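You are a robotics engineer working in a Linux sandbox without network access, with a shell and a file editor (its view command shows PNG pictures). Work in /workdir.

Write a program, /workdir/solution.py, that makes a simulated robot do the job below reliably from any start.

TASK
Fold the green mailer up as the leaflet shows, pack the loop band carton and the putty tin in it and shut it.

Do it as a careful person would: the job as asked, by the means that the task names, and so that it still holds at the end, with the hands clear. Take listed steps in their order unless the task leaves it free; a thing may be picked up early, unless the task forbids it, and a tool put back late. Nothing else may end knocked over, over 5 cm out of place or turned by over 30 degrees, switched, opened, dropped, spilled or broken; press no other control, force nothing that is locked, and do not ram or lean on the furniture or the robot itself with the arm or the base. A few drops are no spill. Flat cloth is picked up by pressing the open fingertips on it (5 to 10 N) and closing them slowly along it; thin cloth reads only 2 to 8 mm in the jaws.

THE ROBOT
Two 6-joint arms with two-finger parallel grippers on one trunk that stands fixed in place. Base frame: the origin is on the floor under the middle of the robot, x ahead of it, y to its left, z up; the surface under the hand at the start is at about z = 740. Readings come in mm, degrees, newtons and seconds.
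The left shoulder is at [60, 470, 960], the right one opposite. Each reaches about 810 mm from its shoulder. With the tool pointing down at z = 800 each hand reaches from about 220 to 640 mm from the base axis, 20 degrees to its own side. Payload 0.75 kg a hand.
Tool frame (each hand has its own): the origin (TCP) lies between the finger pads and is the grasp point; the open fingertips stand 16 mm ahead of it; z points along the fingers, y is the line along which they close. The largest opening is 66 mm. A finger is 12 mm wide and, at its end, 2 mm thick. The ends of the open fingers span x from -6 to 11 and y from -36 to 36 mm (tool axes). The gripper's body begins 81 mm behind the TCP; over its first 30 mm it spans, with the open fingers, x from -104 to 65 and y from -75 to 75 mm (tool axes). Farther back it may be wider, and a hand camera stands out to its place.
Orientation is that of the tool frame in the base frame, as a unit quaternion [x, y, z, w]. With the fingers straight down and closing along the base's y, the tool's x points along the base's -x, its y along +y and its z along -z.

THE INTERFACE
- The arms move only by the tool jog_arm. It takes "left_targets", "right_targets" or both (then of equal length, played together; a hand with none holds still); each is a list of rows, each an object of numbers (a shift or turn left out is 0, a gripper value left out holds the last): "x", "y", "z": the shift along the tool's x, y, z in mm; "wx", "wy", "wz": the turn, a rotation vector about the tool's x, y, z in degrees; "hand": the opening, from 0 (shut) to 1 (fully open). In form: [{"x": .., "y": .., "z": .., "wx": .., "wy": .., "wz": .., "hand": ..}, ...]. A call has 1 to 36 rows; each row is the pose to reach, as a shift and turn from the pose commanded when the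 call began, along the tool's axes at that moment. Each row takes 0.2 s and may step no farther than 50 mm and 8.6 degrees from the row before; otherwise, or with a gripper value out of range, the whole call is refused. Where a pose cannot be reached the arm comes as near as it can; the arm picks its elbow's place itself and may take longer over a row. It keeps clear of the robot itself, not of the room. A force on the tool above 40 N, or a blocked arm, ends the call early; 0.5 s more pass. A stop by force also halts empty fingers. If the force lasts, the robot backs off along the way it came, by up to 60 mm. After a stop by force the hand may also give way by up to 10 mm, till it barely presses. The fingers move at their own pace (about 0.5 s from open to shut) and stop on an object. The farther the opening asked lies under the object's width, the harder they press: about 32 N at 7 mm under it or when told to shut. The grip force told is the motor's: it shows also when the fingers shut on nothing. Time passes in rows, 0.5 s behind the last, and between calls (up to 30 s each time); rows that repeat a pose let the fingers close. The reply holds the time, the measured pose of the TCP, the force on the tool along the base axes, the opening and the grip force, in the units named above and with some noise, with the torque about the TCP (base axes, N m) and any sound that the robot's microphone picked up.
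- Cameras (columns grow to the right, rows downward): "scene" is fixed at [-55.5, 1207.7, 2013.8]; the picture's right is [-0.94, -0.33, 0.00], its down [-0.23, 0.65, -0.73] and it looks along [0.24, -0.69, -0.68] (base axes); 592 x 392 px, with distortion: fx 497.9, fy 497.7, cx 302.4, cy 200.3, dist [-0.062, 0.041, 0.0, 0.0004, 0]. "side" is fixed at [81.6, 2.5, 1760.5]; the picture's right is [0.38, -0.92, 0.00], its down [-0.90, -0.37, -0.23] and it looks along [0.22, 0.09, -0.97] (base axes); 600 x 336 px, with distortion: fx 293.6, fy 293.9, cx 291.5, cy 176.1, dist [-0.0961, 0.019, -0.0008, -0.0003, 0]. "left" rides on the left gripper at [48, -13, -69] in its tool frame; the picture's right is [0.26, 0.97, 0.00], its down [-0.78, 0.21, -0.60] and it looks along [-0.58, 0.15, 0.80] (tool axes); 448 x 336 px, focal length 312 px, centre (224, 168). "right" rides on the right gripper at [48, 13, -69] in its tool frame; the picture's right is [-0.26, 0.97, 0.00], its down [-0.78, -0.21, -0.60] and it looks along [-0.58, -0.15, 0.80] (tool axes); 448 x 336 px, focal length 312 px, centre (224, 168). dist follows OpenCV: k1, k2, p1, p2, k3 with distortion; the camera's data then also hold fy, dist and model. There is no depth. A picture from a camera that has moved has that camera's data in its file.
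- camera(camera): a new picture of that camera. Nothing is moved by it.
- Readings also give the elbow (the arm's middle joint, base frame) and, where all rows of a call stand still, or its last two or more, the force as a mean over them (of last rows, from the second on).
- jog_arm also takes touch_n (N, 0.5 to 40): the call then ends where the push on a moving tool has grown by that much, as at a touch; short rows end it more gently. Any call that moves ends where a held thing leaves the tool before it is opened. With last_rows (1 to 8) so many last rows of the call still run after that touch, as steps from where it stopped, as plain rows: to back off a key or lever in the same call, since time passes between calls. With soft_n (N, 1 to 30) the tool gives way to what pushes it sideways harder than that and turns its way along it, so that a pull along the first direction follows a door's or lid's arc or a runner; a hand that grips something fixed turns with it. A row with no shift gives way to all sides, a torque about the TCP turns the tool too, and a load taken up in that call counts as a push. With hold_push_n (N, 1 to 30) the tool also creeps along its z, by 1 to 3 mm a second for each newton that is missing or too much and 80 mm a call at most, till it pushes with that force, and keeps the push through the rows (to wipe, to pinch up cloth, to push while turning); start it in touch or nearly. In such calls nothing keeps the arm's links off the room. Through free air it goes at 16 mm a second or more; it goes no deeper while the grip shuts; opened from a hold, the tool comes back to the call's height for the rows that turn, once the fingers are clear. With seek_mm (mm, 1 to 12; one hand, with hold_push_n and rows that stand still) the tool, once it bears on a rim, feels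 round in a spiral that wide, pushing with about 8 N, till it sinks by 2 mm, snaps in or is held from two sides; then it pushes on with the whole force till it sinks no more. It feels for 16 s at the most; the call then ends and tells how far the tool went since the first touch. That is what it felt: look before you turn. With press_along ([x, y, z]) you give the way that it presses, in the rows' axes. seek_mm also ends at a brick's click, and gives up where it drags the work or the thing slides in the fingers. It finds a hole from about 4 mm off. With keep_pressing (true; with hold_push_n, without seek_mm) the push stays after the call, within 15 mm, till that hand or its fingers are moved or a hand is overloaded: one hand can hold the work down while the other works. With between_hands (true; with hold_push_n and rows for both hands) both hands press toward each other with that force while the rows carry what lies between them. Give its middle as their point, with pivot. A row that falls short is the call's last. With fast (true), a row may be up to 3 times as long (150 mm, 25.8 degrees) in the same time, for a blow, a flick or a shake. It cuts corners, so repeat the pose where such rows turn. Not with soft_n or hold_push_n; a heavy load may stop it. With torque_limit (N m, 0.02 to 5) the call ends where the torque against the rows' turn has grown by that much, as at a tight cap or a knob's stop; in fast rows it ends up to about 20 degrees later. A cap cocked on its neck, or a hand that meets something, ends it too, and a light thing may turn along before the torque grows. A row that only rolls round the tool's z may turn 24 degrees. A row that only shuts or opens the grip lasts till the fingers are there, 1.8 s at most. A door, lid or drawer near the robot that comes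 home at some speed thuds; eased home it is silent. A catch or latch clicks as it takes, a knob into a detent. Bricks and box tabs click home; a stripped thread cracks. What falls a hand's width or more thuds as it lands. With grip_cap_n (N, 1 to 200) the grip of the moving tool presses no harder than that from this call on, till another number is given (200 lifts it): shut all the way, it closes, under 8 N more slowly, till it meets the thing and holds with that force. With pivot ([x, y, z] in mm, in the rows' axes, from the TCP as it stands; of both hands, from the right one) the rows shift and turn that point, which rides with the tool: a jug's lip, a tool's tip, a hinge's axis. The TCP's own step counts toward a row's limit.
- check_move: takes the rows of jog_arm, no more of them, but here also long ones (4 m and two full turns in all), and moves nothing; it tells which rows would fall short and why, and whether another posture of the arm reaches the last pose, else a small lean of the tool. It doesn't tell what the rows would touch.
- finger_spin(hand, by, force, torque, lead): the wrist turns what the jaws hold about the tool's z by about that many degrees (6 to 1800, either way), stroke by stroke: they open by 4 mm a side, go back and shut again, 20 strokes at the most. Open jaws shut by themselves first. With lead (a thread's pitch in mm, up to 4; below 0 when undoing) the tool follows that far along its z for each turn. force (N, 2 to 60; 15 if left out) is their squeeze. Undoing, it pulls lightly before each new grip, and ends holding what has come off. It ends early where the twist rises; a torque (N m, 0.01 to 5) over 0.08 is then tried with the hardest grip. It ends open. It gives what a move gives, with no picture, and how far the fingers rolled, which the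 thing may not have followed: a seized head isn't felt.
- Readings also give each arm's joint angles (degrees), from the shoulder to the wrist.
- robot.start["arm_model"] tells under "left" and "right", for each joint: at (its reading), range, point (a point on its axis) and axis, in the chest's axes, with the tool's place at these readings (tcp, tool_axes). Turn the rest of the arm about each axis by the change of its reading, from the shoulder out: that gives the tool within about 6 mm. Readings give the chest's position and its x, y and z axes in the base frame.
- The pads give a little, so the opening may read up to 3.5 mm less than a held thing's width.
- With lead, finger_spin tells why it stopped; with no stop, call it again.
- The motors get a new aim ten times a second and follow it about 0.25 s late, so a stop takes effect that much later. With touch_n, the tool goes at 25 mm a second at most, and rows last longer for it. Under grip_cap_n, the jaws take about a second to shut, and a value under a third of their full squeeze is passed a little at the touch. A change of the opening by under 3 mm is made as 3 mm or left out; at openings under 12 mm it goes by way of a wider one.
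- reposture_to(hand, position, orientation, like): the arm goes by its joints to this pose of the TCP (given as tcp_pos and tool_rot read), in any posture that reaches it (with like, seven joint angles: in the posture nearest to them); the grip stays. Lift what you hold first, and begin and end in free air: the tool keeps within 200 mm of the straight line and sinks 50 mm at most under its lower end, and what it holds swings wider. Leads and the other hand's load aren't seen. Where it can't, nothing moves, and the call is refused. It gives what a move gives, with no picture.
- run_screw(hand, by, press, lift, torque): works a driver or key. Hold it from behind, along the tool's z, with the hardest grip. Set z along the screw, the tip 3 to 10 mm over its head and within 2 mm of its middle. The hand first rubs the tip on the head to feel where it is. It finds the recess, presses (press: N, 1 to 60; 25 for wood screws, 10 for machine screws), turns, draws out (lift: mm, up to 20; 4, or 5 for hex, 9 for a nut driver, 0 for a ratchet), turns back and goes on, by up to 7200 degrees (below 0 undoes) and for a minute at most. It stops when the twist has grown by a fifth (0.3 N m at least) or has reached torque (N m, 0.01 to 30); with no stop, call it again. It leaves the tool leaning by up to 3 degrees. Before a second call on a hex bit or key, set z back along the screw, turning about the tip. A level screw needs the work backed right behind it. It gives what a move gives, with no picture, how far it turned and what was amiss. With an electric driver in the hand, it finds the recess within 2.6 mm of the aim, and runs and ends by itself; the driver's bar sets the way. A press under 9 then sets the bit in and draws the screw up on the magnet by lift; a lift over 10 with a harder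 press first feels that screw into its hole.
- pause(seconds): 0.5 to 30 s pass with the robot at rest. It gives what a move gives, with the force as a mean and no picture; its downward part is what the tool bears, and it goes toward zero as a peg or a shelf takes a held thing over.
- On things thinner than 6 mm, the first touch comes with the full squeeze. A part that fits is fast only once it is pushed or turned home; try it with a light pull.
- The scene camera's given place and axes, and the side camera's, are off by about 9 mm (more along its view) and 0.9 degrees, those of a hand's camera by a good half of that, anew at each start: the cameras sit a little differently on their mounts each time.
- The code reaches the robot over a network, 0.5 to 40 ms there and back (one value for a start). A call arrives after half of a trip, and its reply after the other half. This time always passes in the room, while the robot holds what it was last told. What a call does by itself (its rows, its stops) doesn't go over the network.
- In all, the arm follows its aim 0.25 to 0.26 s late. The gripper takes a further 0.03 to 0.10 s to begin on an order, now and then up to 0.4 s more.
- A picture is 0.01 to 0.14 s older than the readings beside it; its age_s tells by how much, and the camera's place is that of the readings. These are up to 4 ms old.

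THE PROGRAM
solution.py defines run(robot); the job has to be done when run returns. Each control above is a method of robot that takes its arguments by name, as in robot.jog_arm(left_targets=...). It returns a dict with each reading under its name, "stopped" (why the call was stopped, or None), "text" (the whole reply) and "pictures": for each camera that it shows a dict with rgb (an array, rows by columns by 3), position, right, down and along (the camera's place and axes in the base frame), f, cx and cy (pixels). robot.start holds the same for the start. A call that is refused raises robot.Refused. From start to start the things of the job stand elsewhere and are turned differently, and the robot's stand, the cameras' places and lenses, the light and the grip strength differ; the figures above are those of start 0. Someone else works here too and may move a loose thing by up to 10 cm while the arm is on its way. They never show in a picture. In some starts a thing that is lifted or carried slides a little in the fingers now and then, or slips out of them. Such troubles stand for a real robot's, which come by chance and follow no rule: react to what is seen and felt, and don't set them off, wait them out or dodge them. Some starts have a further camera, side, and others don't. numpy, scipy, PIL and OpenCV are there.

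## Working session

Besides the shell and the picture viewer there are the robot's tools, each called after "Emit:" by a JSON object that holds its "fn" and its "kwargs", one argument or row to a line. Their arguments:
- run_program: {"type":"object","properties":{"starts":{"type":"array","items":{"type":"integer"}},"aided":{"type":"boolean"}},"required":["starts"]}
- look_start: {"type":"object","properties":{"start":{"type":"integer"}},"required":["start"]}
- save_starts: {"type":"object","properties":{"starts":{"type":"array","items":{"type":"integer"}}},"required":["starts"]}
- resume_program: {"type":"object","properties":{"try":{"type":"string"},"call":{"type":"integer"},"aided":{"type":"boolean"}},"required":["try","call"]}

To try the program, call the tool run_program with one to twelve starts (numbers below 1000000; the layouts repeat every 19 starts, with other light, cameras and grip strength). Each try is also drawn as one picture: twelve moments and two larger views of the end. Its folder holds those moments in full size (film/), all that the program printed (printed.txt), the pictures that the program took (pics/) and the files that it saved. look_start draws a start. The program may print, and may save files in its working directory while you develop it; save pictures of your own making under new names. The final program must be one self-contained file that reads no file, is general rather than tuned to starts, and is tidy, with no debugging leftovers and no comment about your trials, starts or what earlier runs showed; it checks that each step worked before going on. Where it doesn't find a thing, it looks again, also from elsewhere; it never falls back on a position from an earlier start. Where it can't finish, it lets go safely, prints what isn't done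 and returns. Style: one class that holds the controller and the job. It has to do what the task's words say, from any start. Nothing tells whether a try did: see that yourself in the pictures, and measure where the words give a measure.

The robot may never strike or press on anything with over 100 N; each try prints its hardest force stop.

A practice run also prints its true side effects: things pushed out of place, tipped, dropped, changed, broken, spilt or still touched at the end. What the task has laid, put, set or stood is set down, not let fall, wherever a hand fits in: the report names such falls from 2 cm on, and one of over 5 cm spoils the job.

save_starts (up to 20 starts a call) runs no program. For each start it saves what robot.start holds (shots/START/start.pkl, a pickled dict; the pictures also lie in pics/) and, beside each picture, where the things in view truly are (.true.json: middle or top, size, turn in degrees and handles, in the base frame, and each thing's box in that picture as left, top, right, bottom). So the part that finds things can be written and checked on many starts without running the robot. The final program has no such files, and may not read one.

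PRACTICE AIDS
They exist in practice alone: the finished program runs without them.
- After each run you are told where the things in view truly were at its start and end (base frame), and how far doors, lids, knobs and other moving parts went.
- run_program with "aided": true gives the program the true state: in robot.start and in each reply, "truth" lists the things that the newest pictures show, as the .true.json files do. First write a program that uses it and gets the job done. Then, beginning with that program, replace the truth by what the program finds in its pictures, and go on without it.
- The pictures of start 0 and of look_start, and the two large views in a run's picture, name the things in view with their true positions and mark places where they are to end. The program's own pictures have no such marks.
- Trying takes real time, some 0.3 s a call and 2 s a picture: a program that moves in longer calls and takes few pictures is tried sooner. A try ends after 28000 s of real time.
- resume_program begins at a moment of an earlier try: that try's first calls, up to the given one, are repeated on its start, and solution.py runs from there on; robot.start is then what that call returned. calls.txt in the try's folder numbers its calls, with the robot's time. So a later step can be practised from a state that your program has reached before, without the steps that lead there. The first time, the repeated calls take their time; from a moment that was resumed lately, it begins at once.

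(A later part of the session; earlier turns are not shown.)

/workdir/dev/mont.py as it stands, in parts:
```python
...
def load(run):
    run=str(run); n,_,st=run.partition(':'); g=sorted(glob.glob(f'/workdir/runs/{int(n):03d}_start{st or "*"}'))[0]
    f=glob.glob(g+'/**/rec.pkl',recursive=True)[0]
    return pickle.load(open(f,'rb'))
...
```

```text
truly, at the start (base frame, mm): green mailer middle [314.0, 20.0, 741.0], turned -114.0 degrees; loop band carton middle [304.0, 412.0, 749.0], turned 12.0 degrees; green mailer inside top [317.0, 18.0, 743.0], turned -114.0 degrees; putty tin middle [384.0, -285.0, 749.0], turned -138.0 degrees; green mailer left inner wall middle [395.0, 201.0, 741.0], turned to 0.0 degrees (shut 90.0, open 0.0); green mailer left wall top middle [381.0, 170.0, 741.0], turned to 0.0 degrees (shut 90.0, open 0.0); green mailer right outer wall middle [260.0, -99.0, 741.0], turned to 0.0 degrees (shut 90.0, open 0.0); green mailer left outer wall middle [367.0, 138.0, 741.0], turned to 0.0 degrees (shut 90.0, open 0.0); green mailer left front ear middle [280.0, 169.0, 741.0], turned to -0.0 degrees (shut 90.0, open 0.0); green mailer right wall top middle [246.0, -131.0, 741.0], turned to 0.0 degrees (shut 90.0, open 0.0); green mailer right back ear middle [347.0, -130.0, 741.0], turned to 0.0 degrees (shut 90.0, open 0.0); green mailer right inner wall middle [232.0, -162.0, 741.0], turned to 0.0 degrees (shut 90.0, open 0.0); green mailer right front ear middle [180.0, -54.0, 741.0], turned to -0.0 degrees (shut 90.0, open 0.0); green mailer back wall middle [399.0, -19.0, 741.0], turned to -0.0 degrees (shut 90.0, open 0.0); green mailer left back ear middle [448.0, 93.0, 741.0], turned to 0.0 degrees (shut 90.0, open 0.0); green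 mailer front wall middle [229.0, 58.0, 741.0], turned to 0.0 degrees (shut 90.0, open 0.0)
truly, at the end (base frame, mm): green mailer middle [400.0, -6.0, 741.0], turned -90.0 degrees; loop band carton middle [406.0, 32.0, 752.0], turned 179.0 degrees; green mailer inside top [404.0, -6.0, 743.0], turned -90.0 degrees; putty tin middle [391.0, -42.0, 752.0], turned -139.0 degrees; thumb nut middle [400.0, 475.0, 747.0], turned 180.0 degrees; thumb nut middle [460.0, 475.0, 747.0], turned 180.0 degrees; thumb nut middle [400.0, 535.0, 747.0], turned 180.0 degrees; thumb nut middle [460.0, 535.0, 747.0], turned 180.0 degrees; cover rail middle [430.0, 604.0, 744.0], turned 0.0 degrees; green mailer right wall top middle [399.0, -101.0, 805.0], turned to 90.2 degrees (shut 90.0, open 0.0); cover rail middle [430.0, 660.0, 744.0], turned 0.0 degrees; green mailer left wall top middle [400.0, 89.0, 805.0], turned to 90.4 degrees (shut 90.0, open 0.0); green mailer right outer wall middle [399.0, -104.0, 773.0], turned to 89.6 degrees (shut 90.0, open 0.0); green mailer right front ear middle [365.0, -101.0, 772.0], turned to 89.5 degrees (shut 90.0, open 0.0); green mailer right inner wall middle [399.0, -97.0, 773.0], turned to 89.6 degrees (shut 90.0, open 0.0); green mailer right lid wing middle [400.0, -93.0, 779.0], turned to 88.5 degrees (shut 90.0, open 0.0)
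truly, parts that move: green mailer left inner wall turns from 90 (shut) to 0 (open) degrees: 0 at the start, 0 to 110.3 on the way, 89 at the end; green mailer left wall top turns from 90 (shut) to 0 (open) degrees: 0 at the start, 0 to 98.4 on the way, 90.4 at the end; green mailer right outer wall turns from 90 (shut) to 0 (open) degrees: 0 at the start, -0.1 to 90.4 on the way, 89.6 at the end; green mailer left outer wall turns from 90 (shut) to 0 (open) degrees: 0 at the start, -0.1 to 90.4 on the way, 89.6 at the end; green mailer left front ear turns from 90 (shut) to 0 (open) degrees: -0 at the start, -67.1 to 141.9 on the way, 89.5 at the end; green mailer right wall top turns from 90 (shut) to 0 (open) degrees: 0 at the start, 0 to 98.4 on the way, 90.2 at the end; green mailer right back ear turns from 90 (shut) to 0 (open) degrees: 0 at the start, -66 to 149.4 on the way, 89.6 at the end; green mailer right inner wall turns from 90 (shut) to 0 (open) degrees: 0 at the start, 0 to 109.9 on the way, 89.6 at the end
The mailer is folded, packed and shut.

start 349: the program ran to its end; ended at 847 s after 389 calls; force stops 0; side effects: none; picture: runs/082_start349/film.png
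truly, at the start (base frame, mm): green mailer middle [256.0, 30.0, 741.0], turned -66.0 degrees; loop band carton middle [317.0, 348.0, 749.0], turned 154.0 degrees; green mailer inside top [260.0, 32.0, 743.0], turned -66.0 degrees; putty tin middle [349.0, -255.0, 749.0], turned 149.0 degrees; green mailer left lid wing middle [380.0, 207.0, 741.0], turned to 0.0 degrees (shut 90.0, open 0.0); green mailer left back ear middle [289.0, 179.0, 741.0], turned to 0.0 degrees (shut 90.0, open 0.0); green mailer lid middle [424.0, 106.0, 741.0], turned to -0.0 degrees (shut 90.0, open 0.0); green mailer back wall middle [341.0, 68.0, 741.0], turned to -0.0 degrees (shut 90.0, open 0.0); green mailer tuck flap middle [504.0, 142.0, 741.0], turned to -0.0 degrees (shut 90.0, open 0.0); green mailer left outer wall middle [203.0, 148.0, 741.0], turned to 0.0 degrees (shut 90.0, open 0.0); green mailer left wall top middle [188.0, 180.0, 741.0], turned to 0.0 degrees (shut 90.0, open 0.0); green mailer left inner wall middle [174.0, 211.0, 741.0], turned to 0.0 degrees (shut 90.0, open 0.0); green mailer right lid wing middle [470.0, 6.0, 741.0], turned to 0.0 degrees (shut 90.0, open 0.0); green mailer right outer wall middle [310.0, -89.0, 741.0], turned to 0.0 degrees (shut 90.0, open 0.0); green mailer right front ear middle [223.0, -119.0, 741.0], turned to -0.0 degrees (shut 90.0, open 0.0); green mailer right wall top middle [324.0, -120.0, 741.0], turned to 0.0 degrees (shut 90.0, open 0.0)
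truly, at the end (base frame, mm): green mailer middle [398.0, -5.0, 741.0], turned -92.0 degrees; loop band carton middle [403.0, 33.0, 752.0], turned -2.0 degrees; green mailer inside top [402.0, -6.0, 743.0], turned -92.0 degrees; putty tin middle [388.0, -41.0, 752.0], turned 148.0 degrees; thumb nut middle [400.0, 425.0, 747.0], turned -180.0 degrees; thumb nut middle [400.0, 485.0, 747.0], turned -180.0 degrees; thumb nut middle [460.0, 425.0, 747.0], turned -180.0 degrees; thumb nut middle [460.0, 485.0, 747.0], turned -180.0 degrees; cover rail middle [430.0, 554.0, 744.0], turned 0.0 degrees; cover rail middle [430.0, 610.0, 744.0], turned 0.0 degrees; green mailer right wall top middle [394.0, -101.0, 805.0], turned to 90.4 degrees (shut 90.0, open 0.0); green mailer left wall top middle [402.0, 90.0, 804.0], turned to 93.4 degrees (shut 90.0, open 0.0); green mailer right outer wall middle [394.0, -104.0, 773.0], turned to 89.6 degrees (shut 90.0, open 0.0); green mailer right front ear middle [360.0, -99.0, 772.0], turned to 89.5 degrees (shut 90.0, open 0.0); green mailer right inner wall middle [394.0, -97.0, 773.0], turned to 89.0 degrees (shut 90.0, open 0.0); green mailer right lid wing middle [395.0, -93.0, 779.0], turned to 89.0 degrees (shut 90.0, open 0.0)
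truly, parts that move: green mailer left lid wing turns from 90 (shut) to 0 (open) degrees: 0 at the start, -26.6 to 93.7 on the way, 89 at the end; green mailer left back ear turns from 90 (shut) to 0 (open) degrees: 0 at the start, -58.3 to 140.4 on the way, 89.6 at the end; green mailer lid turns from 90 (shut) to 0 (open) degrees: -0 at the start, -1.1 to 91.5 on the way, 91.5 at the end; green mailer back wall turns from 90 (shut) to 0 (open) degrees: -0 at the start, -0 to 156 on the way, 90.7 at the end; green mailer tuck flap turns from 90 (shut) to 0 (open) degrees: -0 at the start, -0 to 120.8 on the way, 88.1 at the end; green mailer left outer wall turns from 90 (shut) to 0 (open) degrees: 0 at the start, -0.1 to 90.4 on the way, 89.6 at the end; green mailer left wall top turns from 90 (shut) to 0 (open) degrees: 0 at the start, -0.1 to 98.4 on the way, 93.4 at the end; green mailer left inner wall turns from 90 (shut) to 0 (open) degrees: 0 at the start, -0.1 to 109.1 on the way, 85.9 at the end
The mailer is folded, packed and shut.

start 350: the program ran to its end; ended at 1042 s after 511 calls; force stops 0; side effects: none; picture: runs/082_start350/film.png
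truly, at the start (base frame, mm): green mailer middle [327.0, 32.0, 741.0], turned -64.0 degrees; loop band carton middle [442.0, 305.0, 749.0], turned 152.0 degrees; green mailer inside top [330.0, 34.0, 743.0], turned -64.0 degrees; putty tin middle [386.0, -280.0, 749.0], turned 50.0 degrees; green mailer left back ear middle [355.0, 182.0, 741.0], turned to 0.0 degrees (shut 90.0, open 0.0); green mailer left outer wall middle [270.0, 149.0, 741.0], turned to 0.0 degrees (shut 90.0, open 0.0); green mailer left wall top middle [254.0, 181.0, 741.0], turned to 0.0 degrees (shut 90.0, open 0.0); green mailer back wall middle [410.0, 73.0, 741.0], turned to -0.0 degrees (shut 90.0, open 0.0); green mailer left inner wall middle [239.0, 211.0, 741.0], turned to 0.0 degrees (shut 90.0, open 0.0); green mailer right front ear middle [298.0, -118.0, 741.0], turned to -0.0 degrees (shut 90.0, open 0.0); green mailer right outer wall middle [383.0, -85.0, 741.0], turned to 0.0 degrees (shut 90.0, open 0.0); green mailer right wall top middle [399.0, -116.0, 741.0], turned to 0.0 degrees (shut 90.0, open 0.0); green mailer left lid wing middle [445.0, 213.0, 741.0], turned to 0.0 degrees (shut 90.0, open 0.0); green mailer left front ear middle [191.0, 102.0, 741.0], turned to -0.0 degrees (shut 90.0, open 0.0); green mailer right inner wall middle [414.0, -147.0, 741.0], turned to 0.0 degrees (shut 90.0, open 0.0); green mailer lid middle [492.0, 113.0, 741.0], turned to -0.0 degrees (shut 90.0, open 0.0)
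truly, at the end (base frame, mm): green mailer middle [412.0, 1.0, 741.0], turned -92.0 degrees; loop band carton middle [396.0, 38.0, 782.0], turned -3.0 degrees; green mailer inside top [416.0, 1.0, 743.0], turned -92.0 degrees; putty tin middle [595.0, -265.0, 749.0], turned 50.0 degrees; green mailer left wall top middle [416.0, 96.0, 804.0], turned to 92.6 degrees (shut 90.0, open 0.0); green mailer left lid wing middle [481.0, 108.0, 865.0], turned to -2.2 degrees (shut 90.0, open 0.0); green mailer tuck flap middle [477.0, -2.0, 952.0], turned to 0.6 degrees (shut 90.0, open 0.0); green mailer lid middle [475.0, -2.0, 864.0], turned to -0.3 degrees (shut 90.0, open 0.0); green mailer left front ear middle [382.0, 97.0, 772.0], turned to 89.5 degrees (shut 90.0, open 0.0); green mailer left inner wall middle [416.0, 92.0, 773.0], turned to 86.7 degrees (shut 90.0, open 0.0); green mailer left outer wall middle [416.0, 99.0, 773.0], turned to 89.6 degrees (shut 90.0, open 0.0); green mailer front wall middle [350.0, 4.0, 773.0], turned to 89.4 degrees (shut 90.0, open 0.0); green mailer left back ear middle [450.0, 94.0, 772.0], turned to 89.5 degrees (shut 90.0, open 0.0); green mailer back wall middle [474.0, -2.0, 773.0], turned to 89.3 degrees (shut 90.0, open 0.0); green mailer right wall top middle [408.0, -94.0, 804.0], turned to 90.6 degrees (shut 90.0, open 0.0); green mailer right lid wing middle [470.0, -112.0, 865.0], turned to 0.9 degrees (shut 90.0, open 0.0)
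truly, parts that move: green mailer left back ear turns from 90 (shut) to 0 (open) degrees: 0 at the start, -65.5 to 136.4 on the way, 89.5 at the end; green mailer left outer wall turns from 90 (shut) to 0 (open) degrees: 0 at the start, 0 to 90.4 on the way, 89.6 at the end; green mailer left wall top turns from 90 (shut) to 0 (open) degrees: 0 at the start, 0 to 98.2 on the way, 92.6 at the end; green mailer back wall turns from 90 (shut) to 0 (open) degrees: -0 at the start, -0.1 to 158.3 on the way, 89.3 at the end; green mailer left inner wall turns from 90 (shut) to 0 (open) degrees: 0 at the start, 0 to 111.4 on the way, 86.7 at the end; green mailer right front ear turns from 90 (shut) to 0 (open) degrees: -0 at the start, -67.8 to 140.5 on the way, 89.5 at the end; green mailer right outer wall turns from 90 (shut) to 0 (open) degrees: 0 at the start, -0.1 to 90.4 on the way, 89.6 at the end; green mailer right wall top turns from 90 (shut) to 0 (open) degrees: 0 at the start, 0 to 98.3 on the way, 90.6 at the end
Stopped: the loop band carton is not packed. Not done: pack the carton and the tin; shut the lid; take the hands away.

start 351: the program ran to its end; ended at 926 s after 434 calls; force stops 0; side effects: none; picture: runs/082_start351/film.png
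truly, at the start (base frame, mm): green mailer middle [272.0, -114.0, 741.0], turned -96.0 degrees; loop band carton middle [332.0, 306.0, 749.0], turned -82.0 degrees; green mailer inside top [276.0, -114.0, 743.0], turned -96.0 degrees; putty tin middle [398.0, -368.0, 749.0], turned -52.0 degrees; green mailer left back ear middle [376.0, -1.0, 741.0], turned to 0.0 degrees (shut 90.0, open 0.0); green mailer left wall top middle [289.0, 50.0, 741.0], turned to 0.0 degrees (shut 90.0, open 0.0); green mailer left inner wall middle [293.0, 84.0, 741.0], turned to 0.0 degrees (shut 90.0, open 0.0); green mailer left outer wall middle [286.0, 16.0, 741.0], turned to 0.0 degrees (shut 90.0, open 0.0); green mailer left lid wing middle [468.0, -23.0, 741.0], turned to 0.0 degrees (shut 90.0, open 0.0); green mailer left front ear middle [194.0, 17.0, 741.0], turned to -0.0 degrees (shut 90.0, open 0.0); green mailer back wall middle [365.0, -123.0, 741.0], turned to -0.0 degrees (shut 90.0, open 0.0); green mailer lid middle [456.0, -133.0, 741.0], turned to -0.0 degrees (shut 90.0, open 0.0); green mailer right back ear middle [351.0, -245.0, 741.0], turned to 0.0 degrees (shut 90.0, open 0.0); green mailer right inner wall middle [252.0, -312.0, 741.0], turned to 0.0 degrees (shut 90.0, open 0.0); green mailer right wall top middle [255.0, -278.0, 741.0], turned to 0.0 degrees (shut 90.0, open 0.0); green mailer front wall middle [180.0, -104.0, 741.0], turned to 0.0 degrees (shut 90.0, open 0.0)
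truly, at the end (base frame, mm): green mailer middle [405.0, -8.0, 741.0], turned -92.0 degrees; loop band carton middle [414.0, 26.0, 752.0], turned 177.0 degrees; green mailer inside top [409.0, -8.0, 743.0], turned -92.0 degrees; putty tin middle [393.0, -43.0, 752.0], turned 6.0 degrees; thumb nut middle [400.0, 385.0, 747.0], turned 180.0 degrees; thumb nut middle [400.0, 325.0, 747.0], turned 180.0 degrees; cover rail middle [431.0, 451.0, 744.0], turned 0.0 degrees; thumb nut middle [460.0, 385.0, 747.0], turned 180.0 degrees; thumb nut middle [460.0, 325.0, 747.0], turned 180.0 degrees; cover rail middle [430.0, 510.0, 744.0], turned 0.0 degrees; green mailer right wall top middle [401.0, -103.0, 804.0], turned to 93.0 degrees (shut 90.0, open 0.0); green mailer right outer wall middle [401.0, -106.0, 773.0], turned to 89.6 degrees (shut 90.0, open 0.0); green mailer right front ear middle [367.0, -101.0, 772.0], turned to 89.5 degrees (shut 90.0, open 0.0); green mailer left wall top middle [409.0, 87.0, 804.0], turned to 91.4 degrees (shut 90.0, open 0.0); green mailer right inner wall middle [401.0, -100.0, 773.0], turned to 87.4 degrees (shut 90.0, open 0.0); green mailer right lid wing middle [402.0, -96.0, 779.0], turned to 87.9 degrees (shut 90.0, open 0.0)
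truly, parts that move: green mailer left back ear turns from 90 (shut) to 0 (open) degrees: 0 at the start, -49.8 to 140 on the way, 89.6 at the end; green mailer left wall top turns from 90 (shut) to 0 (open) degrees: 0 at the start, 0 to 98.5 on the way, 91.4 at the end; green mailer left inner wall turns from 90 (shut) to 0 (open) degrees: 0 at the start, -0.1 to 111.5 on the way, 88 at the end; green mailer left outer wall turns from 90 (shut) to 0 (open) degrees: 0 at the start, 0 to 90.4 on the way, 89.6 at the end; green mailer left lid wing turns from 90 (shut) to 0 (open) degrees: 0 at the start, -27.1 to 93.8 on the way, 89 at the end; green mailer left front ear turns from 90 (shut) to 0 (open) degrees: -0 at the start, -72.5 to 141.6 on the way, 89.5 at the end; green mailer back wall turns from 90 (shut) to 0 (open) degrees: -0 at the start, -0.2 to 153.6 on the way, 91.2 at the end; green mailer lid turns from 90 (shut) to 0 (open) degrees: -0 at the start, -0.6 to 91 on the way, 91 at the end
The mailer is folded, packed and shut.
```

```bash
cd /workdir; cat dev/pm.py; ls runs/082_start341 runs/082_start341/pics | head -100 | tr '\n' ' '; echo; sed -n '285,380p' runs/082_start341/calls.txt | cut -c1-170
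```

```text
import sys,glob
from PIL import Image,ImageDraw
n,st=sys.argv[1].split(':'); r=glob.glob(f'/workdir/runs/{int(n):03d}_start{st}')[0]
a,b=map(int,sys.argv[2].split('-')); cols=int(sys.argv[3]) if len(sys.argv)>3 else 4
fs=[f for f in sorted(glob.glob(r+'/pics/*.png')) if a<=int(f.split('/')[-1][:3])<=b]
W,H=448,336; M=Image.new('RGB',(W*cols,H*((len(fs)+cols-1)//cols)))
for k,f in enumerate(fs):
    im=Image.open(f).convert('RGB').resize((W,H)).rotate(180); ImageDraw.Draw(im).text((3,3),f.split('/')[-1],fill=(255,0,0)); M.paste(im,((k%cols)*W,(k//cols)*H))
M.save('/workdir/dev/'+(sys.argv[4] if len(sys.argv)>4 else 'a')+'.png')
runs/082_start341: calls.txt film film.png pics printed.txt solution.py  runs/082_start341/pics: 000_left.json 000_left.png 000_right.json 000_right.png 000_scene.json 000_scene.png 000_side.json 000_side.png 004_scene.json 004_scene.png 005_side.json 005_side.png 007_left.json 007_left.png 010_left.json 010_left.png 012_left.json 012_left.png 015_left.json 015_left.png 017_left.json 017_left.png 020_left.json 020_left.png 022_left.json 022_left.png 025_left.json 025_left.png 029_right.json 029_right.png 031_right.json 031_right.png 034_right.json 034_right.png 036_right.json 036_right.png 039_right.json 039_right.png 041_right.json 041_right.png 044_right.json 044_right.png 046_right.json 046_right.png 050_left.json 050_left.png 053_left.json 053_left.png 055_left.json 055_left.png 057_left.json 057_left.png 060_left.json 060_left.png 062_left.json 062_left.png 070_left.json 070_left.png 077_left.json 077_left.png 080_right.json 080_right.png 082_right.json 082_right.png 085_right.json 085_right.png 087_right.json 087_right.png 090_right.json 090_right.png 092_right.json 092_right.png 095_right.json 095_right.png 108_right.json 108_right.png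 111_left.json 111_left.png 112_right.json 112_right.png 121_left.json 121_left.png 122_right.json 122_right.png 130_left.json 130_left.png 131_right.json 131_right.png 177_left.json 177_left.png 178_right.json 
285 599.5 s jog_arm
286 600.7 s jog_arm
287 606.5 s jog_arm
288 610.0 s jog_arm
289 613.2 s jog_arm
290 613.2 s camera
291 617.7 s jog_arm
292 619.0 s jog_arm
293 626.8 s jog_arm
294 628.5 s jog_arm
295 630.3 s jog_arm
296 633.5 s jog_arm
297 635.1 s jog_arm
298 635.9 s reposture_to
299 637.1 s reposture_to
300 638.5 s jog_arm
301 640.5 s jog_arm
302 642.0 s jog_arm
303 643.2 s jog_arm
304 644.5 s jog_arm
305 645.9 s jog_arm
306 650.2 s jog_arm
307 651.6 s jog_arm
308 652.9 s jog_arm
309 654.9 s jog_arm
310 656.8 s jog_arm
311 658.0 s jog_arm
312 661.2 s jog_arm
313 661.2 s camera
314 661.2 s camera
315 667.0 s jog_arm
316 669.9 s jog_arm
317 670.0 s camera
318 672.3 s jog_arm
319 672.3 s camera
320 673.7 s jog_arm
321 675.5 s jog_arm
322 677.8 s jog_arm
323 679.8 s jog_arm
324 681.7 s jog_arm
325 688.5 s jog_arm
326 690.5 s jog_arm
327 692.9 s jog_arm
328 692.9 s camera
329 696.5 s jog_arm
330 698.0 s jog_arm
331 699.8 s jog_arm
332 701.1 s jog_arm
333 706.7 s jog_arm
334 706.8 s camera
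335 706.8 s camera
336 710.3 s jog_arm
337 712.3 s jog_arm
338 712.3 s camera
339 714.6 s jog_arm
340 714.7 s camera
341 718.4 s jog_arm
342 720.4 s jog_arm
343 720.4 s camera
344 726.1 s jog_arm
345 726.1 s camera
346 727.1 s jog_arm
347 728.9 s jog_arm
348 730.6 s jog_arm
349 732.1 s jog_arm
350 733.9 s jog_arm
351 735.0 s jog_arm
352 740.6 s jog_arm
353 740.7 s camera
354 746.3 s jog_arm
355 746.3 s camera
356 747.3 s jog_arm
357 749.0 s jog_arm
358 751.0 s jog_arm
359 752.9 s jog_arm
360 761.1 s jog_arm
361 764.3 s jog_arm
362 767.0 s jog_arm
363 768.6 s jog_arm
364 770.3 s jog_arm
365 771.5 s jog_arm
366 775.7 s jog_arm
367 776.5 s reposture_to
368 777.2 s reposture_to
369 778.0 s reposture_to
370 778.7 s reposture_to
371 780.1 s jog_arm
372 781.2 s jog_arm
373 782.8 s jog_arm
374 783.9 s jog_arm
375 788.3 s jog_arm
```

View /workdir/runs/082_start341/film.png

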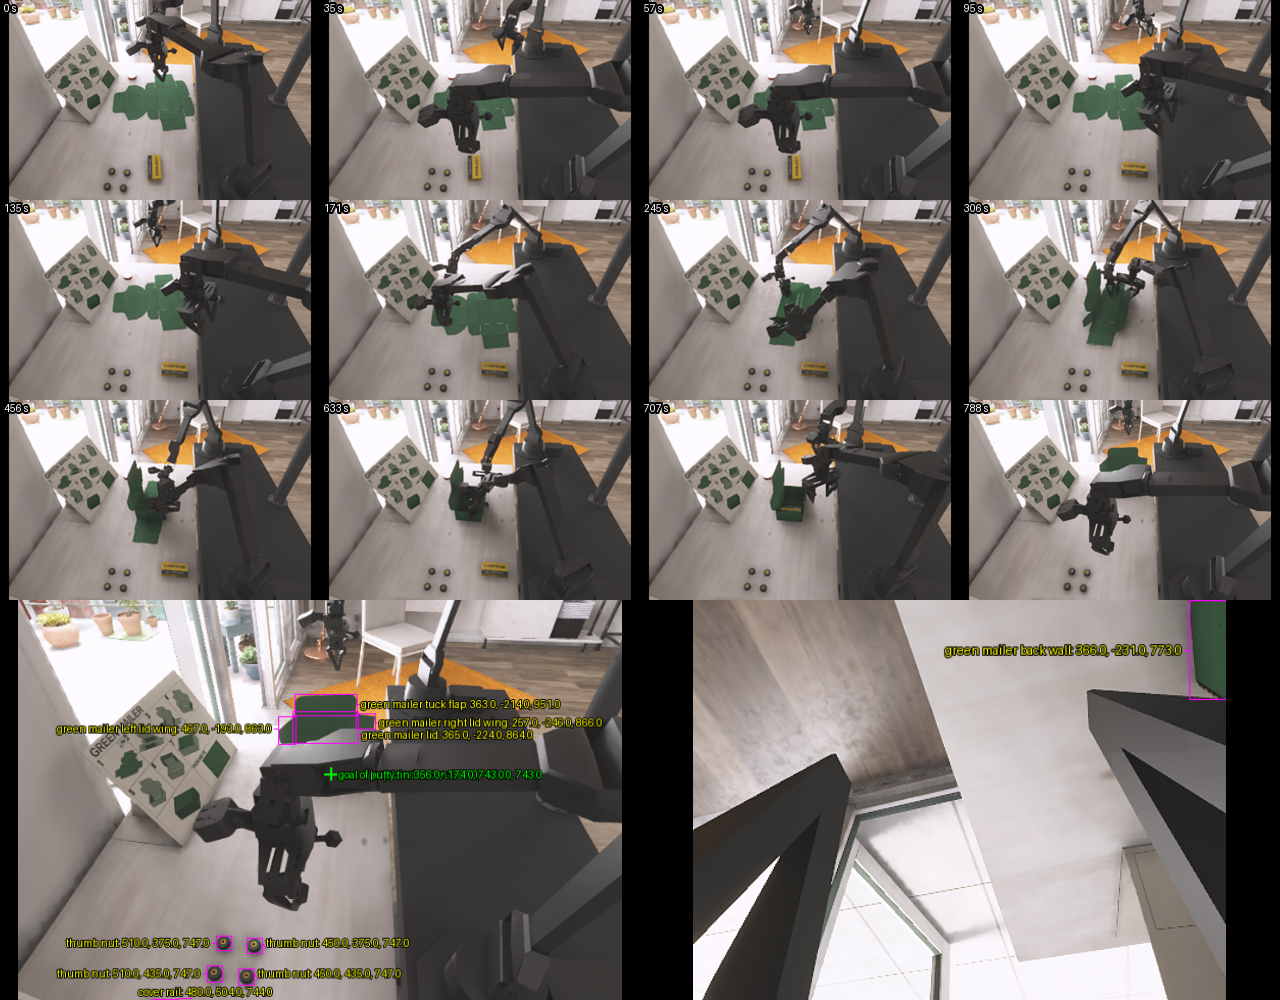

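```bash
cd /workdir && python3 dev/pm.py 82:341 334-375 3 a; python3 dev/pm.py 82:350 300-420 5 b; ls runs/082_start350/pics | grep png | tail -45 | tr '\n' ' '
```

```text
447_left.png 449_left.png 451_left.png 453_left.png 457_left.png 459_left.png 461_left.png 464_left.png 466_left.png 468_left.png 471_left.png 473_left.png 475_left.png 479_left.png 481_left.png 483_left.png 486_left.png 488_left.png 490_left.png 498_left.png 499_right.png 502_left.png 505_left.png 507_left.png 509_left.png 511_left.png 514_left.png 516_left.png 518_left.png 521_left.png 523_left.png 525_left.png 528_left.png 531_left.png 533_left.png 536_left.png 538_left.png 540_left.png 543_left.png 545_left.png 547_left.png 556_left.png 557_right.png 560_left.png 562_left.png 
```

View /workdir/dev/a.png

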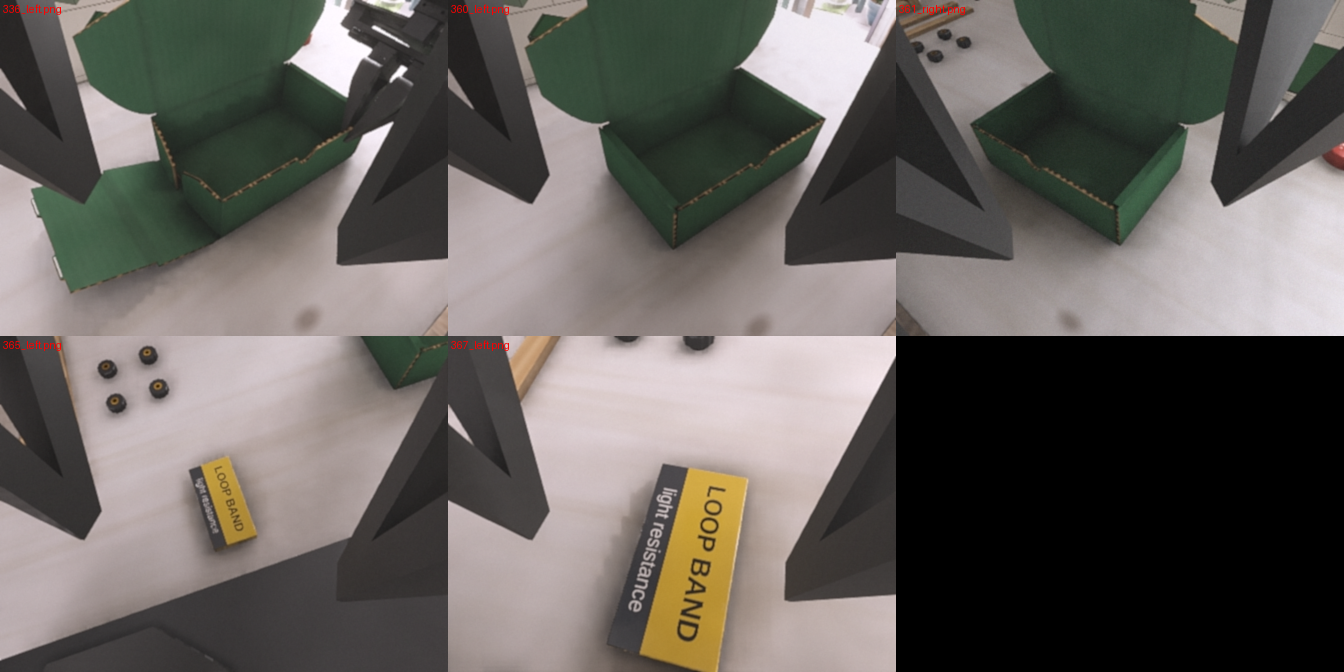

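```bash
cd /workdir && python3 dev/pm.py 82:341 376-460 3 a; python3 dev/pm.py 82:350 340-470 6 b; ls runs/082_start341/pics | grep png | tail -12 | tr '\n' ' '
```

```text
361_right.png 365_left.png 367_left.png 376_left.png 383_left.png 384_right.png 387_left.png 389_left.png 392_right.png 394_right.png 402_right.png 405_right.png 
```

View /workdir/dev/a.png

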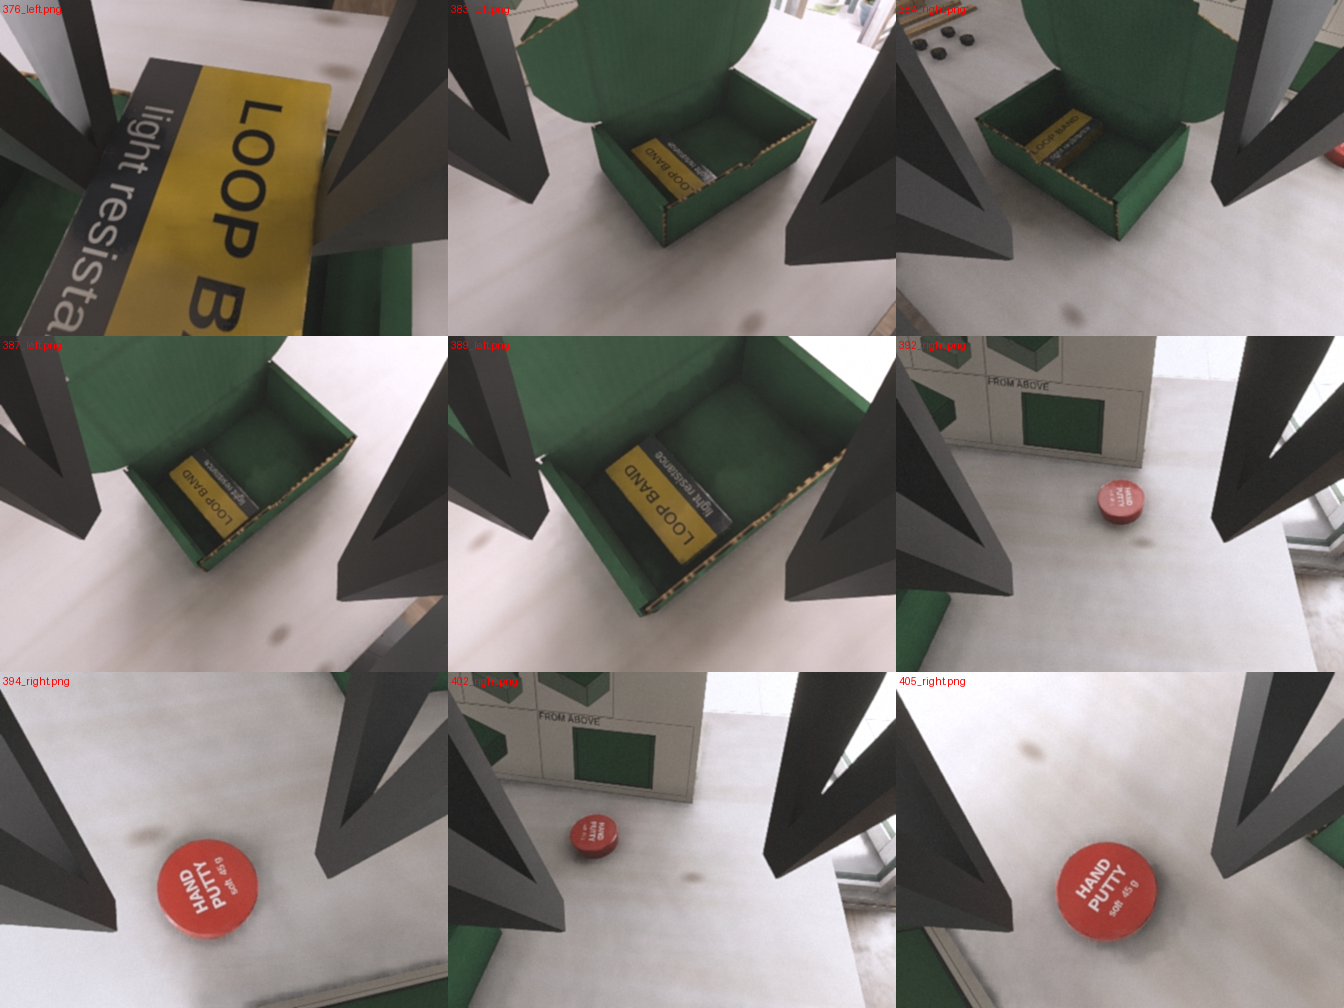

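View /workdir/dev/b.png

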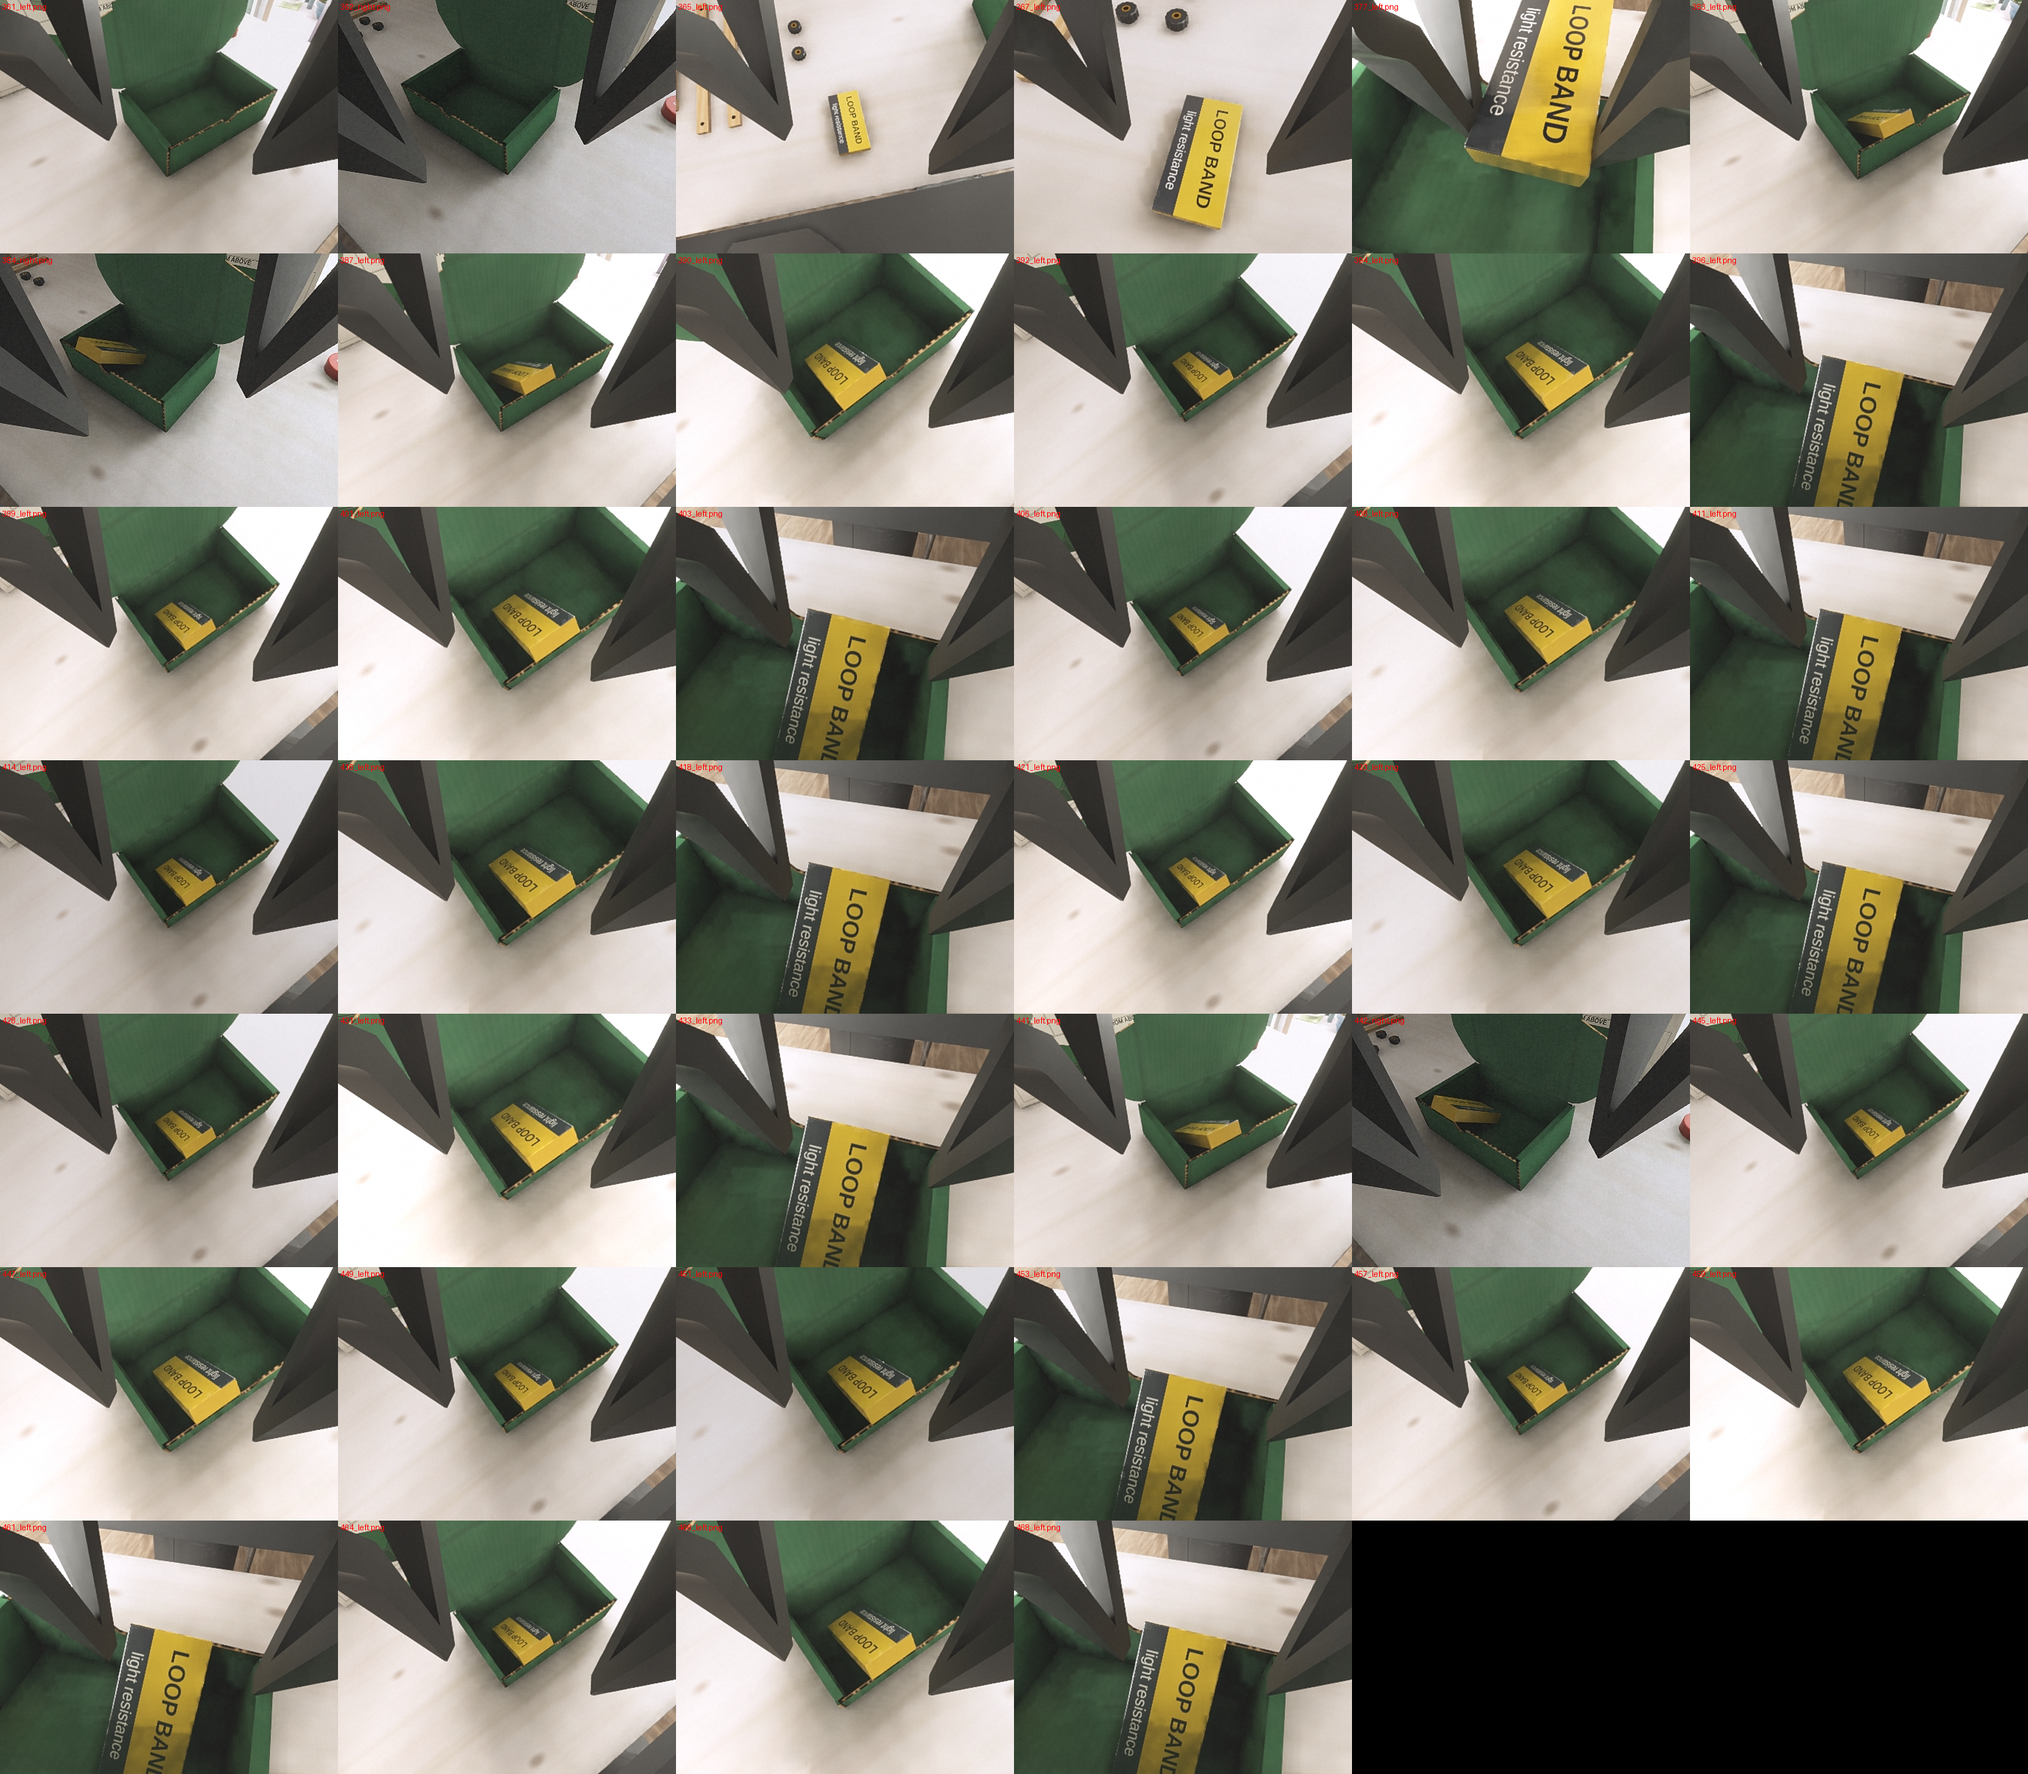

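```bash
cd /workdir && python3 - <<'EOF'
import json,numpy as np
from PIL import Image
for n in ('392','394','402','405'):
    j=json.load(open(f'runs/082_start341/pics/{n}_right.json')); im=np.array(Image.open(f'runs/082_start341/pics/{n}_right.png').convert('RGB')).astype(float)
    m=(im[...,0]-im[...,1]>60)&(im[...,0]-im[...,2]>60); ys,xs=np.nonzero(m); u,v=xs.mean(),ys.mean()
    d=np.array(j['along'])+(u-j['cx'])/j['f']*np.array(j['right'])+(v-j['cy'])/j['f']*np.array(j['down']); p=np.array(j['position'])
    print(n,np.round(p+d*(755-p[2])/d[2]))
EOF
```

```text
392 [ 577. -256.  755.]
394 [ 590. -260.  755.]
402 [ 571. -157.  755.]
405 [ 581. -167.  755.]
```

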